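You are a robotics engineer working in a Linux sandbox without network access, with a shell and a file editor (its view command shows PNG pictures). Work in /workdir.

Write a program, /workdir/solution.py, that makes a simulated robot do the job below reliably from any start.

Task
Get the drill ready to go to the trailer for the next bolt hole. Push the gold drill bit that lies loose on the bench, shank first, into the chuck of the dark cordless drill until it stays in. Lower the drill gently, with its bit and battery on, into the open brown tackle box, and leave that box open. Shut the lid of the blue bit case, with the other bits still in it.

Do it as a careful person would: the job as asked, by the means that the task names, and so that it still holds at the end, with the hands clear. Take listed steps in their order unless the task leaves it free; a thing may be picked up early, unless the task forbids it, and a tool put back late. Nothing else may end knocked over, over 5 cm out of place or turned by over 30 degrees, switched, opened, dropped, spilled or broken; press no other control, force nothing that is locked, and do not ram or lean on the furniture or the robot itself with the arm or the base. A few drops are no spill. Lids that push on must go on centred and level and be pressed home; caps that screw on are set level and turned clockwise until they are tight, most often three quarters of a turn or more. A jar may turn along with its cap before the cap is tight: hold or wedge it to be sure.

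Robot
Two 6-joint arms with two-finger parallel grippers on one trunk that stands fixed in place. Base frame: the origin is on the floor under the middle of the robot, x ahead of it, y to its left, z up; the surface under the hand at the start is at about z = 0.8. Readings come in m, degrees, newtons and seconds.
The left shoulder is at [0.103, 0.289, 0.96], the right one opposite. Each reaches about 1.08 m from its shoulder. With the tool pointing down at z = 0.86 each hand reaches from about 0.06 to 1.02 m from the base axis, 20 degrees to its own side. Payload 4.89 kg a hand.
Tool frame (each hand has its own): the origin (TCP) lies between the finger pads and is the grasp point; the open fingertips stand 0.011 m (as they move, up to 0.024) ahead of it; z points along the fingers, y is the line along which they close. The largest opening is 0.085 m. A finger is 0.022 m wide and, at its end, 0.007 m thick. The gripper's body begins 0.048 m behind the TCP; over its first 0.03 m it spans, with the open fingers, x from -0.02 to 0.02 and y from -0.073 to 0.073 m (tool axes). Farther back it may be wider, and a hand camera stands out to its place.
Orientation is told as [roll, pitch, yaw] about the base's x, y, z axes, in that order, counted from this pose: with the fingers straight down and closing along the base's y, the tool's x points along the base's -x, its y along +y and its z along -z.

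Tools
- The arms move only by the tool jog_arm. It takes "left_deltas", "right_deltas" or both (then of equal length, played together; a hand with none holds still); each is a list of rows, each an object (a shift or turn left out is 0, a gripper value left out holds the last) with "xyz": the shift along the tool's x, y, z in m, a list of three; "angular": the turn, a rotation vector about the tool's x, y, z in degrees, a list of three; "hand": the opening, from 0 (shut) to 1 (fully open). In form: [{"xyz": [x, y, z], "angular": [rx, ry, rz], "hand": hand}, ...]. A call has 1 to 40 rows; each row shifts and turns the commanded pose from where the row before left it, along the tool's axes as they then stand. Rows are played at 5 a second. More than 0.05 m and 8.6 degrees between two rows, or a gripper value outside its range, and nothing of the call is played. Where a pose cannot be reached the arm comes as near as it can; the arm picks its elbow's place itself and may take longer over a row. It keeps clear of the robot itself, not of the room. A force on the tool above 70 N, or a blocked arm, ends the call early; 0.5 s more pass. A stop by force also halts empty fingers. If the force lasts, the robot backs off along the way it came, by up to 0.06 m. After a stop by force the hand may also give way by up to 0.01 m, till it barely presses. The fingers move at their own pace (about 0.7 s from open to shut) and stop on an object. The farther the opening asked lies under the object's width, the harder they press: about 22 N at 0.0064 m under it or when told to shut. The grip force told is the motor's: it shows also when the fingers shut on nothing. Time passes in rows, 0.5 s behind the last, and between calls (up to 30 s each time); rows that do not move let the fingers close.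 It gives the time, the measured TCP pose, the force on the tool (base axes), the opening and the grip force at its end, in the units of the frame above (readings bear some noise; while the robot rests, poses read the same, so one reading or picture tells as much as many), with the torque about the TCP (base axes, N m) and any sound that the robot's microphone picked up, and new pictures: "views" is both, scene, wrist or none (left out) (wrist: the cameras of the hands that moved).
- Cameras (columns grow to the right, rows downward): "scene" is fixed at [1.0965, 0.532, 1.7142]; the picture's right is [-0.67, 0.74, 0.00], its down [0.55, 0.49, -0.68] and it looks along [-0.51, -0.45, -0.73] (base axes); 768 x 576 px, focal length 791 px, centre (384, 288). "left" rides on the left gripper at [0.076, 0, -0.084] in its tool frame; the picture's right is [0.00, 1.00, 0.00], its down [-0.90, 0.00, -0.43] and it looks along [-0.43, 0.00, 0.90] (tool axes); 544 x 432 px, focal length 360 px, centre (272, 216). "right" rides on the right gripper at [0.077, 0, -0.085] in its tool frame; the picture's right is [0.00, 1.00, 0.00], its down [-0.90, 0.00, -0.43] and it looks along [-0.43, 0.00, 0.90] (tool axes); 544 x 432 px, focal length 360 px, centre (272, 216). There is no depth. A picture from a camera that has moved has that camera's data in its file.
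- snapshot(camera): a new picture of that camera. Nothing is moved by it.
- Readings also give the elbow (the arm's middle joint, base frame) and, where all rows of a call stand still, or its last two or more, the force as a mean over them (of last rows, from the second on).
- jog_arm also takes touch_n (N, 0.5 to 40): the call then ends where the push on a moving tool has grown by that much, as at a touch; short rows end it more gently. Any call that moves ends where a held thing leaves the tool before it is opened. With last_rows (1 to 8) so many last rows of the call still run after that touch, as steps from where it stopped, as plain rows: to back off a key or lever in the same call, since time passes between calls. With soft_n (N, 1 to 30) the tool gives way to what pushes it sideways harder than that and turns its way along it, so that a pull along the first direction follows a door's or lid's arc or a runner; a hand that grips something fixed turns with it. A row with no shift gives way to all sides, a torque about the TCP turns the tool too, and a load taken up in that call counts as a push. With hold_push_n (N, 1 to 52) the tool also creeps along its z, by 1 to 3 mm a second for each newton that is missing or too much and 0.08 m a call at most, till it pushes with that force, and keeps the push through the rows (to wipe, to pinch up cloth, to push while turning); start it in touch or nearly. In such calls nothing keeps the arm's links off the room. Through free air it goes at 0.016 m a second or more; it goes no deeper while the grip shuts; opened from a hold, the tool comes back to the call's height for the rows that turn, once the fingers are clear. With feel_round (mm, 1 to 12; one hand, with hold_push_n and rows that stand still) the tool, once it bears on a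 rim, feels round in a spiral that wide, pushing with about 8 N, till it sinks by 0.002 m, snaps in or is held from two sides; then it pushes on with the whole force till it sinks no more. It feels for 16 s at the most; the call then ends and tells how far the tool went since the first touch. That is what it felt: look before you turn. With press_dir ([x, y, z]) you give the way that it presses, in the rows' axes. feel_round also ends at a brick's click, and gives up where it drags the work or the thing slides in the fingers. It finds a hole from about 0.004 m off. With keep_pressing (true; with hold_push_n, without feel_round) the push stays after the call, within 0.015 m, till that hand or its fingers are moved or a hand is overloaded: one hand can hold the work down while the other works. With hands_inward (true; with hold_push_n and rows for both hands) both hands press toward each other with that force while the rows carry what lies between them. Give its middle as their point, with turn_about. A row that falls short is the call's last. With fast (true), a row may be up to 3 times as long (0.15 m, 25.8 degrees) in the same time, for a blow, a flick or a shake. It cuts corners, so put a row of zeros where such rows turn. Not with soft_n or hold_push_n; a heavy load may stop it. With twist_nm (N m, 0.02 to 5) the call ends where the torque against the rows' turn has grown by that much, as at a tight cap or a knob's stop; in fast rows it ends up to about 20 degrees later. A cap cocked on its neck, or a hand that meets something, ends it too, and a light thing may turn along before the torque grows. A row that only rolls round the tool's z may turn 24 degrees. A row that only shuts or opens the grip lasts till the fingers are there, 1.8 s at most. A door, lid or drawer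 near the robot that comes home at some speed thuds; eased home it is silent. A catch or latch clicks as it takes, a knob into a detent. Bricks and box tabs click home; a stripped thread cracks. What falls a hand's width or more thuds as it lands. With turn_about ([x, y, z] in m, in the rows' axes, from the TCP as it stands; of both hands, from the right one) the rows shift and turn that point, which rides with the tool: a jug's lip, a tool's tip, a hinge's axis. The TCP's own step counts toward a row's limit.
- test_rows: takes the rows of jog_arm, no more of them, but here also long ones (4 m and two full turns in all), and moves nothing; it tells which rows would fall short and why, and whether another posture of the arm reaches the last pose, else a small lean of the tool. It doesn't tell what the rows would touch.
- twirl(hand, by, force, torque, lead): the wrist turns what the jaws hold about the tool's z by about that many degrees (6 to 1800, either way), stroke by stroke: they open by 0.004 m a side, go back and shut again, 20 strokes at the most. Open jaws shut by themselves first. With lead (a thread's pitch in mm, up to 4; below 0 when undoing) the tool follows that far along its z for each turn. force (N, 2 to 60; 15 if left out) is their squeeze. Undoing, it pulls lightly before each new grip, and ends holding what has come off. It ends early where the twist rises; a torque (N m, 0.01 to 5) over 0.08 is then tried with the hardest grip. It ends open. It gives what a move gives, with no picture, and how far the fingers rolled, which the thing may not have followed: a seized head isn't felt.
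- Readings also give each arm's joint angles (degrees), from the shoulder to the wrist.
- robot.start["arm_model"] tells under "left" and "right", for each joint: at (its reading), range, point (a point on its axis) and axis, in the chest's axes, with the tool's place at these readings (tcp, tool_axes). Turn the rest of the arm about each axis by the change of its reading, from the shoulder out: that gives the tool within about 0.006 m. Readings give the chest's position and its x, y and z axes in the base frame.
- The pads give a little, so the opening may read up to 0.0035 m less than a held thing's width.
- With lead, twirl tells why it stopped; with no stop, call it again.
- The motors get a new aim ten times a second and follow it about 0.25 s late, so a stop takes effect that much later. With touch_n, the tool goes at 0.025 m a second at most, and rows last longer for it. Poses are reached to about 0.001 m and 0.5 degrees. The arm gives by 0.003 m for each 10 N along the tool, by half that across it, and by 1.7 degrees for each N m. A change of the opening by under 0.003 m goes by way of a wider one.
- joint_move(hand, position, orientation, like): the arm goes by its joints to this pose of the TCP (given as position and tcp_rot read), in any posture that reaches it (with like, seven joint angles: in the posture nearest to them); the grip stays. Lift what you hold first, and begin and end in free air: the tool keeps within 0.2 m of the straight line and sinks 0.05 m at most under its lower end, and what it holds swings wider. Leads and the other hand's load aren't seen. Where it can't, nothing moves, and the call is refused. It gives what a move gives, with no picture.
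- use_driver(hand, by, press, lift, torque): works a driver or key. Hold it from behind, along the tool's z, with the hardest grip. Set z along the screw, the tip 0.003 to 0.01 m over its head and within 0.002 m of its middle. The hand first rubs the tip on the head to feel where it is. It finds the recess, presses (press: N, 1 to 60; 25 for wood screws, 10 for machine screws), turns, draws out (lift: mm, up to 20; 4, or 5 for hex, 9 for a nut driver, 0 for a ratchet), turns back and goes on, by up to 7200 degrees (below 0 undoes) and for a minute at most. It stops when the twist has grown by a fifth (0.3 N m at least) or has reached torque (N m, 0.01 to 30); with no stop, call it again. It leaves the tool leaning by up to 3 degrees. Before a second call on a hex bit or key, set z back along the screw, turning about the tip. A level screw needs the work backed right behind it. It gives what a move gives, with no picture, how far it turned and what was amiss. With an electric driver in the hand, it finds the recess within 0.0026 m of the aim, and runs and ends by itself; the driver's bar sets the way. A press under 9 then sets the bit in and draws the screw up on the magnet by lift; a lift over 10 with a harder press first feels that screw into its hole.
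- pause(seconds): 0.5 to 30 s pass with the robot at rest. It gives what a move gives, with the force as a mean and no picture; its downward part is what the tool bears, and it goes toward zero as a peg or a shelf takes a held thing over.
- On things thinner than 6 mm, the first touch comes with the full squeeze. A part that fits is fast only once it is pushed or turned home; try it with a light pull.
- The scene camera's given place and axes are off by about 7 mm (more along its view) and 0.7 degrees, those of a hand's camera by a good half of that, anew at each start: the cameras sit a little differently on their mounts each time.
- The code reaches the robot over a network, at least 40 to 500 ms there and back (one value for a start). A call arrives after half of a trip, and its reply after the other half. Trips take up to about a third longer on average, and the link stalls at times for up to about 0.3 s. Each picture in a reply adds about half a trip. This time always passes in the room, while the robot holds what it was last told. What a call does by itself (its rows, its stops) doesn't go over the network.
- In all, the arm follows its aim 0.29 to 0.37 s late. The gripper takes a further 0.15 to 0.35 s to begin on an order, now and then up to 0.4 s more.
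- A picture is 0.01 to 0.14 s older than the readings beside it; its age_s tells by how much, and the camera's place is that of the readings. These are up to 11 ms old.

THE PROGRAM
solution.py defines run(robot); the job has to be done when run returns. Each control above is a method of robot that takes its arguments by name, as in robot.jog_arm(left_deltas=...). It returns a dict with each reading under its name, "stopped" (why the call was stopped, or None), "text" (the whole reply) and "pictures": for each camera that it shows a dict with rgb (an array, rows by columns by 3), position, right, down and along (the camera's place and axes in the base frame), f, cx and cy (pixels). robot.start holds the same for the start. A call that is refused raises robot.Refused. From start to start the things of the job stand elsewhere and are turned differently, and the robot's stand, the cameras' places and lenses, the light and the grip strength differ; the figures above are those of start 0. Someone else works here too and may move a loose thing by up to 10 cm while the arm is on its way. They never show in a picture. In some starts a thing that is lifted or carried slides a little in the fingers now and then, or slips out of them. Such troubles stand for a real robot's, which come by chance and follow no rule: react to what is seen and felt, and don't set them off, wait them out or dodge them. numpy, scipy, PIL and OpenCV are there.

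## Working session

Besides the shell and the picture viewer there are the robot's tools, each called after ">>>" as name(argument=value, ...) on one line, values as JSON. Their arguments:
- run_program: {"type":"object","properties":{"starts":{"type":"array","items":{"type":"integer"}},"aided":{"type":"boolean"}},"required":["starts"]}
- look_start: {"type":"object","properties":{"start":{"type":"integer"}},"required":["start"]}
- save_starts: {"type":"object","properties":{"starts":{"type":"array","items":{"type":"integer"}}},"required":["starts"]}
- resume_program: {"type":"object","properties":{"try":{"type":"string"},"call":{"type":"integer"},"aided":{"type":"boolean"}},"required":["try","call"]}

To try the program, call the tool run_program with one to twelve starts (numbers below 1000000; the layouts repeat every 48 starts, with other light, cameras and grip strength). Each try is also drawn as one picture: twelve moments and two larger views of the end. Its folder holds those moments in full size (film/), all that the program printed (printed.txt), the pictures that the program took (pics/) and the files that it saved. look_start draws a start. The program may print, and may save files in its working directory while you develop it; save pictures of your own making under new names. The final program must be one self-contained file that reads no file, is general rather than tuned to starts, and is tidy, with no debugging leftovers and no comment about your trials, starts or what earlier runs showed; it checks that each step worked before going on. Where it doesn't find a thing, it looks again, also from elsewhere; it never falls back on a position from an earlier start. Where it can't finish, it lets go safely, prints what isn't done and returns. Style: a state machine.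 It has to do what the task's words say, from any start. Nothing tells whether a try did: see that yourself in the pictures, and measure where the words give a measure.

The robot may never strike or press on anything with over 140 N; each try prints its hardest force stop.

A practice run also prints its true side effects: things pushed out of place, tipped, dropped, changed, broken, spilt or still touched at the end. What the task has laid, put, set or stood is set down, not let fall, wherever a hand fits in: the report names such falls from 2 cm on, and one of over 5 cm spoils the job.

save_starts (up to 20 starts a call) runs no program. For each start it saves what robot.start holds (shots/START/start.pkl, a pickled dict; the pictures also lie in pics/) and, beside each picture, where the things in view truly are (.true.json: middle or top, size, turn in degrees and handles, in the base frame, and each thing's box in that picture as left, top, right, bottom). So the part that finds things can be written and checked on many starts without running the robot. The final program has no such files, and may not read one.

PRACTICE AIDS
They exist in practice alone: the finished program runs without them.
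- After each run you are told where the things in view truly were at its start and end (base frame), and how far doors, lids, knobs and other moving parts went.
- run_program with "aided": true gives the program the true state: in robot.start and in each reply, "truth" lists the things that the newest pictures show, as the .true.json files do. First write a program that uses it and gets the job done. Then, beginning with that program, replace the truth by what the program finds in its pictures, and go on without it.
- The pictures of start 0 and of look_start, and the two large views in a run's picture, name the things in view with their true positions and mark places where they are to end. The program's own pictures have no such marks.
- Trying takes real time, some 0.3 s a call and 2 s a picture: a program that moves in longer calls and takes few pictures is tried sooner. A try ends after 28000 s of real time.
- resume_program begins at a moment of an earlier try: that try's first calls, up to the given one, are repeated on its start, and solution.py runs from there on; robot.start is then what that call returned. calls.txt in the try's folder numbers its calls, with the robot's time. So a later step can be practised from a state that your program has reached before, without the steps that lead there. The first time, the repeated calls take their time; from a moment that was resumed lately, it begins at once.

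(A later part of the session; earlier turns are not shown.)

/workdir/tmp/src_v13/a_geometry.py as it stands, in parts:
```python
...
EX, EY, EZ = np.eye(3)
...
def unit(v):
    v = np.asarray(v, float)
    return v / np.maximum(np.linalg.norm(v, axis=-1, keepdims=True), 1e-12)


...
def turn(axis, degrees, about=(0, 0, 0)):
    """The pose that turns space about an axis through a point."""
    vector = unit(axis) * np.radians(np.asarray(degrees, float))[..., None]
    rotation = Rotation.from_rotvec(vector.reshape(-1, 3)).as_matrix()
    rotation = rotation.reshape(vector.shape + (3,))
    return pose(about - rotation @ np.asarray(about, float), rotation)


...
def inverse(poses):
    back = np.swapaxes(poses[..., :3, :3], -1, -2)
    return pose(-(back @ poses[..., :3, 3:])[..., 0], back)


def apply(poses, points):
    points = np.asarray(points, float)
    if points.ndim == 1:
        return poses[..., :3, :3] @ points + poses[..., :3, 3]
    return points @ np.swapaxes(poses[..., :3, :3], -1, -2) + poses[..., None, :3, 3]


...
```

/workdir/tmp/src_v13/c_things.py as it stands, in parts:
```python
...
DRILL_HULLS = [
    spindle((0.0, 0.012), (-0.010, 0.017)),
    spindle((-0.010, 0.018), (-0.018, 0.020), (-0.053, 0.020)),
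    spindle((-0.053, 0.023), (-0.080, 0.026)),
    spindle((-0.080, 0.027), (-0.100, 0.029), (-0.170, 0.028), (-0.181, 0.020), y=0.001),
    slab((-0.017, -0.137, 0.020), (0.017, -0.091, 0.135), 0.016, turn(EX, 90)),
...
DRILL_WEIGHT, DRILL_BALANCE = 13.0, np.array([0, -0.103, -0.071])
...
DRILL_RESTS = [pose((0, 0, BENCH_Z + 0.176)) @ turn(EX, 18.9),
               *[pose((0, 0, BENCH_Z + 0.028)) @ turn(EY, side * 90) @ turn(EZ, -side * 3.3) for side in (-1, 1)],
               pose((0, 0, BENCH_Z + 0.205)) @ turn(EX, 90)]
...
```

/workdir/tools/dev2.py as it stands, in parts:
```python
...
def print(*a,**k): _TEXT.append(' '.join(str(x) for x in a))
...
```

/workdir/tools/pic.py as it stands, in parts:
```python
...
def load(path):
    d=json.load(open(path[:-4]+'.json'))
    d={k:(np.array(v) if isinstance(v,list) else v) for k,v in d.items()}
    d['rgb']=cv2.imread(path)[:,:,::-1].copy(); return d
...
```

View /workdir/tmp/end_480004.png

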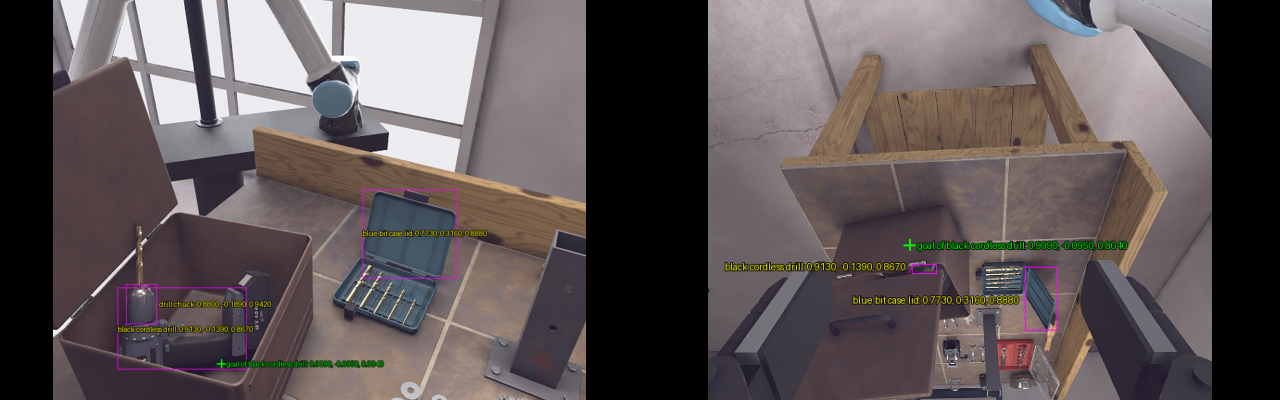

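```bash
cd /workdir && grep -v "^       cpu" runs/071_start480004/log.txt | grep -B9 -A6 "TRUE MOVE black" | cut -c1-190; ls -la runs/071_start480004/log.pkl; sed -n '/def locate_all/,/^    def check_scene/p' src/i_lookout.py | head -60; sed -n '/    def survey/,/    def decide/p' src/j_job.py | tail -14; grep -n "DRILL_RESTS =" -B3 -A6 src/c_things.py | cut -c1-170; grep -n "DRILL_BALANCE =\|DRILL_BALANCE," src/*.py
```

```text
[263] t=524 carry_drill
      # route len 0.49 tilt 32 cpu 1
   [266] stop: stopped in row 6 (left hand): the force on the tool changed by as much as was asked; the commanded pose now li
        touch_n 6 f [ -0.3  -0.2 -13.2] tq [-0.18 -0.11 -0.03] w 0.0432 g 32.9 q [ 23.9  60.1   0.   19.9 112.2  93.1 -49.6]
      # slide [0. 0. 0.] shift [0. 0. 0.]
      box [-2.26 -0.24] 0.3 | case [-3.98  0.65] lid 112.3/112.0 | drill0 [-5.4  8.9 11.5] [ 0.6 -2.8  0.1] | sup 0.57 0.79 0.92 0.89 cpu 1
[270] t=538 set_drill_down
   [274] stop: stopped in row 24 (left hand): the force on the tool changed by as much as was asked; the commanded pose now l
        touch_n 5 f [  0.    0.3 -13.5] tq [-0.19 -0.11  0.  ] w 0.0432 g 33.6 q [ 24.4  74.7   0.   15.9 113.6  93.1 -53.2]
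   [291] TRUE MOVE black cordless drill [-6. -2.  0.] -165.0 -165.0
   [291] TRUE MOVE large drill bit [-19.  -7.  -8.] 150.0 148.0
      box [-2.26 -0.24] 0.3 | case [-3.98  0.65] lid 112.3/112.0 | drill0 [-69.3  -6.4 -28.5] [  3.4 -29.    9.3] | sup 0.57 0.79 0.92 0.00 cpu 0
[294] t=602 survey
Setback: not found: drill
[437] t=891 recover
[437] t=891 get_ready
-rw-r--r-- 1 agent agent 68001320 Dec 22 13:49 runs/071_start480004/log.pkl
    def locate_all(self, hands, views):
        """Adds views from more and more places until all loose things are seen; gives the kinds that are not."""
        missing = self.loose_kinds()
        for places in LOOKOUTS:
            if places is not LOOKOUTS[0]:
                views += self.look_round(hands, places)
            if places is LOOKOUTS[1] or any(self.boxed(kind) for kind in missing):
                views += self.look_down_on(hands, self.scene.box)
            if places is LOOKOUTS[1] and "drill" in missing and not self.boxed("drill"):
                views += self.look_down_on(hands, self.scene.drill)
            enough = LEAST_SUPPORT if places is LOOKOUTS[-1] else FAIR_SUPPORT
            missing = [kind for kind in missing if not self.locate(kind, views, enough)]
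            if not missing:
                break
        return missing

    def in_place(self, kind, views):
        """Whether the views agree with where a thing is taken to be, or cannot tell."""
        thing = getattr(self.scene, kind)
        if thing is None:
            return True
        others = self.hulls_but(kind)
        if sum(len(outline(view, thing.hulls, others)[0]) for view in views) < 20:
            return True
        seen = refined(thing, views, others, reaches=(6, 4, 3), firmness=1)
        return seen.support > LEAST_SUPPORT and shift_between(thing, seen) < 0.012

    def check_scene(self, idle, views=()):
        missing = set(self.locate_all(hands, views)) - {"bit"}
        if self.load is not None:
            return self.decide
        if missing:
            self.scene, self.setbacks = None, self.setbacks + 2
            raise Setback("not found: " + ", ".join(missing))
        self.scene = replace(self.scene, fitted=self.scene.bit is None and self.sees_bit_in_chuck(views))
        if self.fast and not self.scene.fitted:
            self.fast = False
            raise Setback("the bit is not seen in the chuck")
        self.stowed = self.fast and self.boxed("drill")
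        return self.decide

    def decide(self):
99-        ((-0.172, -0.108), (-0.144, -0.116), 2))])
100-# The ways in which the drill can lie: on its back with the chuck up, on either side, or on its battery.
101-ON_BACK, UPRIGHT = 0, 3
102:DRILL_RESTS = [pose((0, 0, BENCH_Z + 0.176)) @ turn(EX, 18.9),
103-               *[pose((0, 0, BENCH_Z + 0.028)) @ turn(EY, side * 90) @ turn(EZ, -side * 3.3) for side in (-1, 1)],
104-               pose((0, 0, BENCH_Z + 0.205)) @ turn(EX, 90)]
105-
106-# The bit's frame lies in the end of its shank; z points to its tip.
107-BIT_LENGTH, BIT_RADIUS, CHUCK_DEPTH = 0.116, 0.0045, 0.022
108-BIT_HULL = spindle((0, BIT_RADIUS), (BIT_LENGTH - 0.003, BIT_RADIUS), (BIT_LENGTH, 0.001))
src/c_things.py:92:DRILL_WEIGHT, DRILL_BALANCE = 13.0, np.array([0, -0.103, -0.071])
```

```bash
cd /workdir && cat > tmp/q8.py <<'E'
__name__='x'
exec(open('/workdir/tmp/q1.py').read())
def truth_frame(T):
    c=T['drill chuck']; a=unit(c['axis']); return a
for f in sorted(glob.glob('runs/07[1-9]*/log.pkl')+glob.glob('runs/0[56]*/log.pkl')):
    try: L=pickle.load(open(f,'rb'))
    except Exception: continue
    cur=None
    for e in L:
        if not isinstance(e,dict): break
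        if e.get('kind')=='state':
            if e['name']=='set_drill_down':
                s=pickle.loads(e['state'])
                try: lv=s['leave'][1]; F=lv['loaded'][0]@inverse(lv['grip'][1]['tool'])
                except Exception: continue
                roll=np.degrees(np.arcsin(F[2,0]))
                cur=None
                if lv['drill'][1]['rest']==0 and abs(roll)>10: cur=(F,roll); print(f[5:-8],e['n'],'planned roll %.0f'%roll,end=' true:'); last=None
            elif cur and e['name']=='decide': cur=None; print()
        if cur and e.get('kind')=='call':
            for t in e['r'].get('truth') or []:
                if t['name']=='drill chuck':
                    side=unit(cur[0][:3,0]*(1,1,0)); a=unit(np.array(t['axis'])); r=round(-np.degrees(np.arctan2(a@side,a[2])))
                    if r!=last: print(' [%d] %d'%(e['n'],r),end=''); last=r
    if cur: print()
P=apply(DRILL_RESTS[0],np.vstack(DRILL_HULLS)); G=apply(DRILL_RESTS[0],DRILL_BALANCE)
from scipy.optimize import minimize_scalar
print('height of the balance point by roll',[(r,round(1000*minimize_scalar(lambda p:(lambda R:apply(R,G)[2]-apply(R,P)[:,2].min())(turn(EY,r)@turn(EX,p)),bounds=(-15,15),method='bounded').fun,1)) for r in (0,7,10,13,16,18,21,24,28)])
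E
python tmp/q8.py; grep -n "^FORMS" -A4 src/g_find.py; sed -n '/^class Thing/,/^HULLS/p' src/g_find.py; sed -n '/    def locate(self/,/def locate_all/p' src/i_lookout.py; sed -n '/    def sees_bit_in_chuck/,/^$/p' src/i_lookout.py
```

```text
058_start536471 329 planned roll 13 true: [330] 20 [331] 18 [332] 14 [333] 13 [341] 0
059_start536471 321 planned roll 13 true: [322] 20 [323] 18 [324] 16 [325] 13 [331] 0
061_start48025 284 planned roll 18 true: [285] 24 [287] 22 [288] 19 [290] 18 [300] -1
061_start48033 277 planned roll -18 true: [278] -23 [279] -22 [280] -21 [281] -18 [293] -17 [295] 0
061_start96025 278 planned roll 18 true: [279] 26 [281] 24 [282] 21 [288] 20 [289] 21 [290] 20 [291] 21 [292] 20 [299] 0
061_start96033 296 planned roll -18 true: [297] -22 [298] -21 [300] -18 [311] -1 [312] 0
067_start144025 282 planned roll 18 true: [283] 22 [286] 17 [287] 18 [298] 0
071_start480004 270 planned roll -18 true: [271] -33 [272] -29 [273] -27 [274] -23 [282] -22 [284] -23 [285] -22 [286] -23 [287] -22 [289] -23 [290] -25 [291] -30
071_start480033 281 planned roll -18 true: [282] -24 [283] -23 [284] -24 [285] -18 [295] -17 [297] 0
071_start929841 335 planned roll -18 true: [336] -24 [337] -26
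071_start929841 438 planned roll -18 true: [439] -25 [440] -24 [442] -20 [453] -7 [454] 0
height of the balance point by roll [(0, np.float64(76.1)), (7, np.float64(78.4)), (10, np.float64(79.1)), (13, np.float64(79.6)), (16, np.float64(79.9)), (18, np.float64(80.1)), (21, np.float64(80.2)), (24, np.float64(80.1)), (28, np.float64(79.6))]
37:FORMS = {"wood": [Thing("wood", (0, 0, 0))], "box": [Thing("box", (0, 0, 0))],
38-         "case": [Thing("case", (0, 0, 0, angle)) for angle in (112, 60, 0)],
39-         "drill": [Thing("drill", (0, 0, 0), rest) for rest in range(len(DRILL_RESTS))]}
40-
41-
class Thing:
    """A thing on the bench. `place` is (x, y, yaw), and for the case also its lid's angle;
    `rest` tells how it lies; `support` is the share of its outline that was seen."""

    kind: str
    place: tuple
    rest: int = 0
    support: float = 0.0

    @property
    def frame(self):
        return placed(self.place[:3]) @ RESTS.get(self.kind, [np.eye(4)])[self.rest]

    @property
    def hulls(self):
        own = case_hulls(self.place[3]) if self.kind == "case" else HULLS[self.kind]
        frame = self.frame
        return [apply(frame, hull) for hull in own]

    @property
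    def blocks(self):
        return moved(case_blocks(self.place[3]) if self.kind == "case" else BLOCKS[self.kind], self.frame)


RESTS = {"drill": DRILL_RESTS, "bit": BIT_RESTS}
HULLS = {"wood": BOARD_HULLS, "box": BOX_HULLS, "drill": DRILL_HULLS, "bit": [BIT_HULL]}
    def locate(self, kind, views, enough):
        """Notes where a thing is in the views, and tells whether enough of its outline was seen."""
        if kind == "bit":
            return self.locate_bit(views)
        known, others = getattr(self.scene, kind), self.hulls_but(kind)
        thing = refined(known, views, others)
        if thing.support < (LEAST_SUPPORT if self.boxed(kind) else GOOD_SUPPORT):
            thing = find(kind, views, self.scene.wood, others, [thing])
        if thing.support < (LEAST_SUPPORT if self.boxed(kind) else enough):
            return False
        near = refined(known, views, others, reaches=(4, 3), firmness=5)
        if known.support > GOOD_SUPPORT and near.support > 0.8 * thing.support and shift_between(known, near) < 0.008:
            thing = replace(near, support=known.support)
        self.note(thing)
        return True

    def locate_all(self, hands, views):
    def sees_bit_in_chuck(self, views):
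        """Whether the bit stands in the chuck; where the views do not show it, the hands take closer ones."""
        drill, others, close = self.scene.drill.frame, self.hulls_but("drill"), []
```

```bash
cd /workdir && ls -la src tools && wc -l src/*.py && md5sum solution.py tmp/final_v5.py
```

```text
src:
total 144
drwxr-xr-x 2 agent agent  4096 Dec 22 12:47 .
drwxr-xr-x 9 agent agent  4096 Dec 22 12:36 ..
-rw-r--r-- 1 agent agent  5040 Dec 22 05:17 a_geometry.py
-rw-r--r-- 1 agent agent  5707 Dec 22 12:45 b_arm.py
-rw-r--r-- 1 agent agent  6703 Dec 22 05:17 c_things.py
-rw-r--r-- 1 agent agent  9082 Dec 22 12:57 d_plan.py
-rw-r--r-- 1 agent agent  4869 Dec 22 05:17 e_driver.py
-rw-r--r-- 1 agent agent 12662 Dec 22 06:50 f_views.py
-rw-r--r-- 1 agent agent 16681 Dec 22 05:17 g_find.py
-rw-r--r-- 1 agent agent 18725 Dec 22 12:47 h_tasks.py
-rw-r--r-- 1 agent agent 14158 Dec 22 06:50 i_lookout.py
-rw-r--r-- 1 agent agent 19537 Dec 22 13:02 j_job.py

tools:
total 124
drwxr-xr-x 2 agent agent 4096 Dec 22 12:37 .
drwxr-xr-x 9 agent agent 4096 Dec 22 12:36 ..
-rw-r--r-- 1 agent agent 2809 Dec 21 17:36 base_explore.py
-rw-r--r-- 1 agent agent  860 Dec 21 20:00 brief.py
-rw-r--r-- 1 agent agent  324 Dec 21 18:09 data.py
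-rw-r--r-- 1 agent agent 1876 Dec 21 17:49 dev0.py
-rw-r--r-- 1 agent agent 3155 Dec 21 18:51 dev1.py
-rw-r--r-- 1 agent agent 6705 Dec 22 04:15 dev2.py
-rw-r--r-- 1 agent agent 1586 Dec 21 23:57 dev3.py
-rw-r--r-- 1 agent agent  348 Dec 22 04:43 drop.py
-rw-r--r-- 1 agent agent  334 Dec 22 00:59 ed.py
-rw-r--r-- 1 agent agent  463 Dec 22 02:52 ends.py
-rw-r--r-- 1 agent agent 1562 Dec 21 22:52 explore_test.py
-rw-r--r-- 1 agent agent  605 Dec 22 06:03 last.py
-rw-r--r-- 1 agent agent 1099 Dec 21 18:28 layouts.py
-rwxr-xr-x 1 agent agent  524 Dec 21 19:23 mk.sh
-rwxr-xr-x 1 agent agent  363 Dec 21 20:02 mkx.sh
-rw-r--r-- 1 agent agent  843 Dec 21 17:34 montage.py
-rw-r--r-- 1 agent agent  701 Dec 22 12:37 off.py
-rw-r--r-- 1 agent agent 1866 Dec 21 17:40 pic.py
-rw-r--r-- 1 agent agent 3020 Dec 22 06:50 replay.py
-rw-r--r-- 1 agent agent  607 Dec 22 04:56 st.py
-rw-r--r-- 1 agent agent  969 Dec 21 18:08 survey.py
-rw-r--r-- 1 agent agent  824 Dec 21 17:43 t1.py
-rw-r--r-- 1 agent agent 1593 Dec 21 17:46 t2.py
-rw-r--r-- 1 agent agent  767 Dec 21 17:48 t3.py
-rw-r--r-- 1 agent agent  514 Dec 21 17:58 t4.py
-rw-r--r-- 1 agent agent  312 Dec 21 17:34 truth.py
-rw-r--r-- 1 agent agent 4693 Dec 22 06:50 vt.py
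   133 src/a_geometry.py
   101 src/b_arm.py
   115 src/c_things.py
   159 src/d_plan.py
   100 src/e_driver.py
   240 src/f_views.py
   313 src/g_find.py
   330 src/h_tasks.py
   281 src/i_lookout.py
   393 src/j_job.py
  2165 total
9cceeb91e5b4e449b2b0f7a875cd6d5a  solution.py
9cceeb91e5b4e449b2b0f7a875cd6d5a  tmp/final_v5.py
```

```bash
cd /workdir && cat src/a_*.py src/b_*.py
```

```text
"""Gets the cordless drill ready: pushes the loose bit into its chuck, lowers the drill into the open
tackle box and shuts the bit case.

All things are found in the hand cameras' pictures, by fitting their shapes to colours and edges.
The job itself is the state machine `Job` at the end of this file:

    survey, decide --> pick_bit, present_bit, insert_bit, press_bit, (press_tip,) try_bit --> survey
                   --> take_drill, carry_drill, set_drill_down --> survey
                   --> shut_case --> survey
                   --> finish

The drill's three states also serve to move it on the bench where its chuck, its handle or the bit
cannot be got at. A state whose check fails raises `Setback`, which leads through `recover` to a new survey.
"""

import functools
import itertools
from dataclasses import dataclass, replace

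import cv2
import numpy as np
from scipy.ndimage import binary_dilation, map_coordinates
from scipy.optimize import least_squares
from scipy.spatial import ConvexHull
from scipy.spatial.transform import Rotation

# ======================================================================================
# Geometry: poses are 4 x 4 matrices, lengths are in metres and angles in degrees.
# ======================================================================================

EX, EY, EZ = np.eye(3)
HANDS = ("left", "right")


def unit(v):
    v = np.asarray(v, float)
    return v / np.maximum(np.linalg.norm(v, axis=-1, keepdims=True), 1e-12)


def pose(position=(0, 0, 0), rotation=np.eye(3)):
    position, rotation = np.asarray(position, float), np.asarray(rotation, float)
    out = np.zeros(np.broadcast_shapes(position.shape[:-1], rotation.shape[:-2]) + (4, 4))
    out[..., :3, :3], out[..., :3, 3], out[..., 3, 3] = rotation, position, 1
    return out


def turn(axis, degrees, about=(0, 0, 0)):
    """The pose that turns space about an axis through a point."""
    vector = unit(axis) * np.radians(np.asarray(degrees, float))[..., None]
    rotation = Rotation.from_rotvec(vector.reshape(-1, 3)).as_matrix()
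    rotation = rotation.reshape(vector.shape + (3,))
    return pose(about - rotation @ np.asarray(about, float), rotation)


def aimed(position, z, x):
    """The pose at a position whose z is given and whose x comes nearest to the given x."""
    z = unit(z)
    x = unit(x - z * np.sum(x * z, axis=-1, keepdims=True))
    return pose(position, np.stack(np.broadcast_arrays(x, np.cross(z, x), z), axis=-1))


def placed(place):
    """The pose of an (x, y, yaw) on the floor plan."""
    place = np.asarray(place, float)
    return pose(place * (1, 1, 0), turn(EZ, place[..., 2])[..., :3, :3])


def nudge(values):
    """The pose of a shift followed by a rotation vector."""
    return pose(values[:3], Rotation.from_rotvec(values[3:], degrees=True).as_matrix())


def inverse(poses):
    back = np.swapaxes(poses[..., :3, :3], -1, -2)
    return pose(-(back @ poses[..., :3, 3:])[..., 0], back)


def apply(poses, points):
    points = np.asarray(points, float)
    if points.ndim == 1:
        return poses[..., :3, :3] @ points + poses[..., :3, 3]
    return points @ np.swapaxes(poses[..., :3, :3], -1, -2) + poses[..., None, :3, 3]


def turn_between(a, b):
    """The rotation vector that leads from pose a to pose b, in the axes of a."""
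    return Rotation.from_matrix(a[:3, :3].T @ b[:3, :3]).as_rotvec(degrees=True)


def gap(a, b):
    """The distance and the angle between two poses."""
    return np.linalg.norm(a[:3, 3] - b[:3, 3]), np.linalg.norm(turn_between(a, b))


def line(a, b, step=0.01, angle=3.0):
    """Even steps from pose a (left out) to pose b."""
    distance, degrees = gap(a, b)
    count = max(1, int(np.ceil(max(distance / step, degrees / angle) - 1e-6)))
    share = np.arange(1, count + 1)[:, None] / count
    turns = Rotation.from_rotvec(share * turn_between(a, b), degrees=True).as_matrix()
    return pose(a[:3, 3] + share * (b[:3, 3] - a[:3, 3]), a[:3, :3] @ turns)


def beads(a, b, radius, count):
    """A row of spheres (x, y, z, radius) from a to b."""
    return np.column_stack([np.linspace(a, b, count), np.full(count, radius)])


def carried(spheres, frame):
    return np.column_stack([apply(frame, spheres[:, :3]), spheres[:, 3]])


def block(low, high, frame=np.eye(4), rounding=0.0):
    """A cuboid between two corners in a frame, as (pose of its middle, half sizes, rounding)."""
    low, high = np.asarray(low, float), np.asarray(high, float)
    return frame @ pose((low + high) / 2), np.abs(high - low) / 2, rounding


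def rod(a, b, radius):
    """The capsule round the line from a to b, as a rounded cuboid."""
    along = np.subtract(b, a)
    return block(np.full(3, -radius), radius + np.linalg.norm(along) * EZ,
                 aimed(a, along, np.array([0.31, 0.53, 0.79])), radius)


def moved(blocks, frame):
    return [(frame @ middle, half, rounding) for middle, half, rounding in blocks]


def grown(blocks, by):
    return [(middle, half + by, rounding + by) for middle, half, rounding in blocks]


# ======================================================================================
# The arms: kinematics, and the spheres that stand for their links and hands.
# ======================================================================================

SHOULDER = {"left": np.array([0.06, 0.42, 0.96]), "right": np.array([0.06, -0.42, 0.96])}
INWARD = {"left": -1.0, "right": 1.0}
UPPER_ARM, FOREARM, WRIST_ASIDE, WRIST_AHEAD, WRIST_TO_TCP = 0.425, 0.392, 0.134, 0.1, 0.2421
# The joints' ranges; the wrist's swing toward its own forearm ends sooner than the other way.
JOINT_LOW = {"left": np.array([-160, -88, 10, -60, 35, -172.0]),
             "right": np.array([-160, -88, 10, -60, 14, -172.0])}
JOINT_HIGH = {"left": np.array([160, 108, 156, 220, 166, 172.0]),
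              "right": np.array([160, 108, 156, 220, 145, 172.0])}
TOOL_DOWN = np.diag([-1.0, 1.0, -1.0])
FULL_OPENING = 0.085
PAD_HALF_WIDTH = 0.011
CAMERA_MOUNT = aimed((0.0769, 0, -0.08465), (-0.4297, 0, 0.9030), EY)
ARM_MARGIN, LEAST_ARM_MARGIN, HAND_MARGIN = 0.008, 0.002, 0.003
# For each link: the two points of `forward` that it joins, its radius and its number of spheres.
LINKS = ((0, 1, 0.056, 8), (1, 2, 0.062, 4), (3, 4, 0.041, 14), (5, 6, 0.043, 6),
         (7, 8, 0.043, 4), (9, 10, 0.042, 5))
LINK_RADII = np.concatenate([np.full(count, radius) for _, _, radius, count in LINKS])
NEAR_ELBOW = np.interp(np.arange(len(LINK_RADII)), (0, 7, 12, 25), (0, 1, 1, 0))


def fingertip(opening):
    """How far the fingertips stand ahead of the TCP at an opening."""
    return 0.0244 - 0.0134 * (opening / FULL_OPENING) ** 2.6


def forward(hand, joints):
    """The tool's poses and the middles of the link spheres for rows of joint angles."""
    heading, lift, elbow, pitch, swing, roll = np.radians(joints).T[..., None]
    out = np.cos(heading) * EX + np.sin(heading) * EY
    left = np.cross(EZ, out)
    inward = INWARD[hand] * left
    upper = SHOULDER[hand] + UPPER_ARM * (np.sin(lift) * out + np.cos(lift) * EZ)
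    fore = upper + FOREARM * (np.sin(lift + elbow) * out + np.cos(lift + elbow) * EZ)
    dip = lift + elbow - pitch
    ahead = np.cos(dip) * out - np.sin(dip) * EZ
    bend = fore + WRIST_ASIDE * inward
    wrist = bend + WRIST_AHEAD * ahead
    z = np.sin(swing) * np.cross(left, ahead) + np.cos(swing) * left
    x = -np.cos(roll) * ahead - np.sin(roll) * np.cross(ahead, z)
    ends = (SHOULDER[hand] + 0.138 * inward, upper + 0.138 * inward, upper, upper + 0.007 * inward,
            fore + 0.007 * inward, fore - 0.015 * inward, bend, bend - 0.015 * ahead, wrist,
            wrist - 0.02 * z, wrist + 0.085 * z)
    links = [np.linspace(ends[a], ends[b], count, axis=1) for a, b, _, count in LINKS]
    return aimed(wrist + WRIST_TO_TCP * z, z, x), np.concatenate(links, axis=1)


def sunk(links, joints):
    """The link spheres as low as they may come: a nearly straight elbow sinks far for a small error of the tool."""
    return links - np.outer(0.003 * np.maximum(22 - joints[:, 2], 0), NEAR_ELBOW)[..., None] * EZ


def wrist_reach(joints):
    """How far out the wrist stands; where this is small, the arm cannot follow the tool sideways."""
    lift, elbow, pitch = np.radians(joints).T[1:4]
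    return UPPER_ARM * np.sin(lift) + FOREARM * np.sin(lift + elbow) + WRIST_AHEAD * np.cos(lift + elbow - pitch)


def joints_for(hand, tools):
    """Joint angles for rows of tool poses; NaN where a pose is out of reach."""
    x, z = tools[:, :3, 0], tools[:, :3, 2]
    wrist = tools[:, :3, 3] - WRIST_TO_TCP * z - SHOULDER[hand]
    with np.errstate(invalid="ignore"):
        reach = np.sqrt(wrist[:, 0] ** 2 + wrist[:, 1] ** 2 - WRIST_ASIDE ** 2)
        heading = np.arctan2(wrist[:, 1], wrist[:, 0]) - np.arctan2(INWARD[hand] * WRIST_ASIDE, reach)
        out = np.cos(heading)[:, None] * EX + np.sin(heading)[:, None] * EY
        dip = np.arctan2(-np.sum(z * out, 1), -z[:, 2])
        swing = np.arccos(np.sum(z * np.cross(EZ, out), 1))
        far, high = reach - WRIST_AHEAD * np.cos(dip), wrist[:, 2] + WRIST_AHEAD * np.sin(dip)
        elbow = np.arccos((far ** 2 + high ** 2 - UPPER_ARM ** 2 - FOREARM ** 2)
                          / (2 * UPPER_ARM * FOREARM))
    lift = np.arctan2(far, high) - np.arctan2(FOREARM * np.sin(elbow), UPPER_ARM + FOREARM * np.cos(elbow))
    ahead = np.cos(dip)[:, None] * out - np.sin(dip)[:, None] * EZ
    roll = np.arctan2(-np.sum(x * np.cross(ahead, z), 1), -np.sum(x * ahead, 1))
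    return np.degrees(np.column_stack([heading, lift, elbow, lift + elbow - dip, swing, roll]))


def hand_spheres(opening):
    """The gripper and its camera as spheres in the tool frame, margins included."""
    tip, half = fingertip(opening), opening / 2
    body = [beads((0, 0, -0.160), (0, 0, -0.128), 0.040, 2),
            beads((0, -0.020, -0.068), (0, 0.020, -0.068), 0.020, 3),
            beads((0, -0.028, -0.094), (0, 0.028, -0.094), 0.020, 3),
            beads((0.026, 0, -0.112), (0.054, 0, -0.116), 0.013, 2),
            [(0.084, 0, -0.098, 0.021)]]
    fingers = []
    for side in (-1, 1):
        body.append(beads((-0.043, side * 0.009, -0.091), (-0.043, side * 0.009, -0.109), 0.013, 2))
        body.append(beads((0, side * (half + 0.020), tip - 0.053),
                          (0, side * (0.050 + 0.2 * half), -0.061 - 0.5 * half), 0.017, 3))
        for x in (-0.007, 0, 0.007):
            fingers.append([(x, side * (half + 0.004), tip - 0.004, 0.004)])
        for x in (-0.0055, 0.0055):
            fingers.append(beads((x, side * (half + 0.0065), tip - 0.012),
                                 (x, side * (half + 0.008), tip - 0.036), 0.0065, 3))
    return np.vstack([np.vstack(body) + (0, 0, 0, HAND_MARGIN), *fingers])
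```

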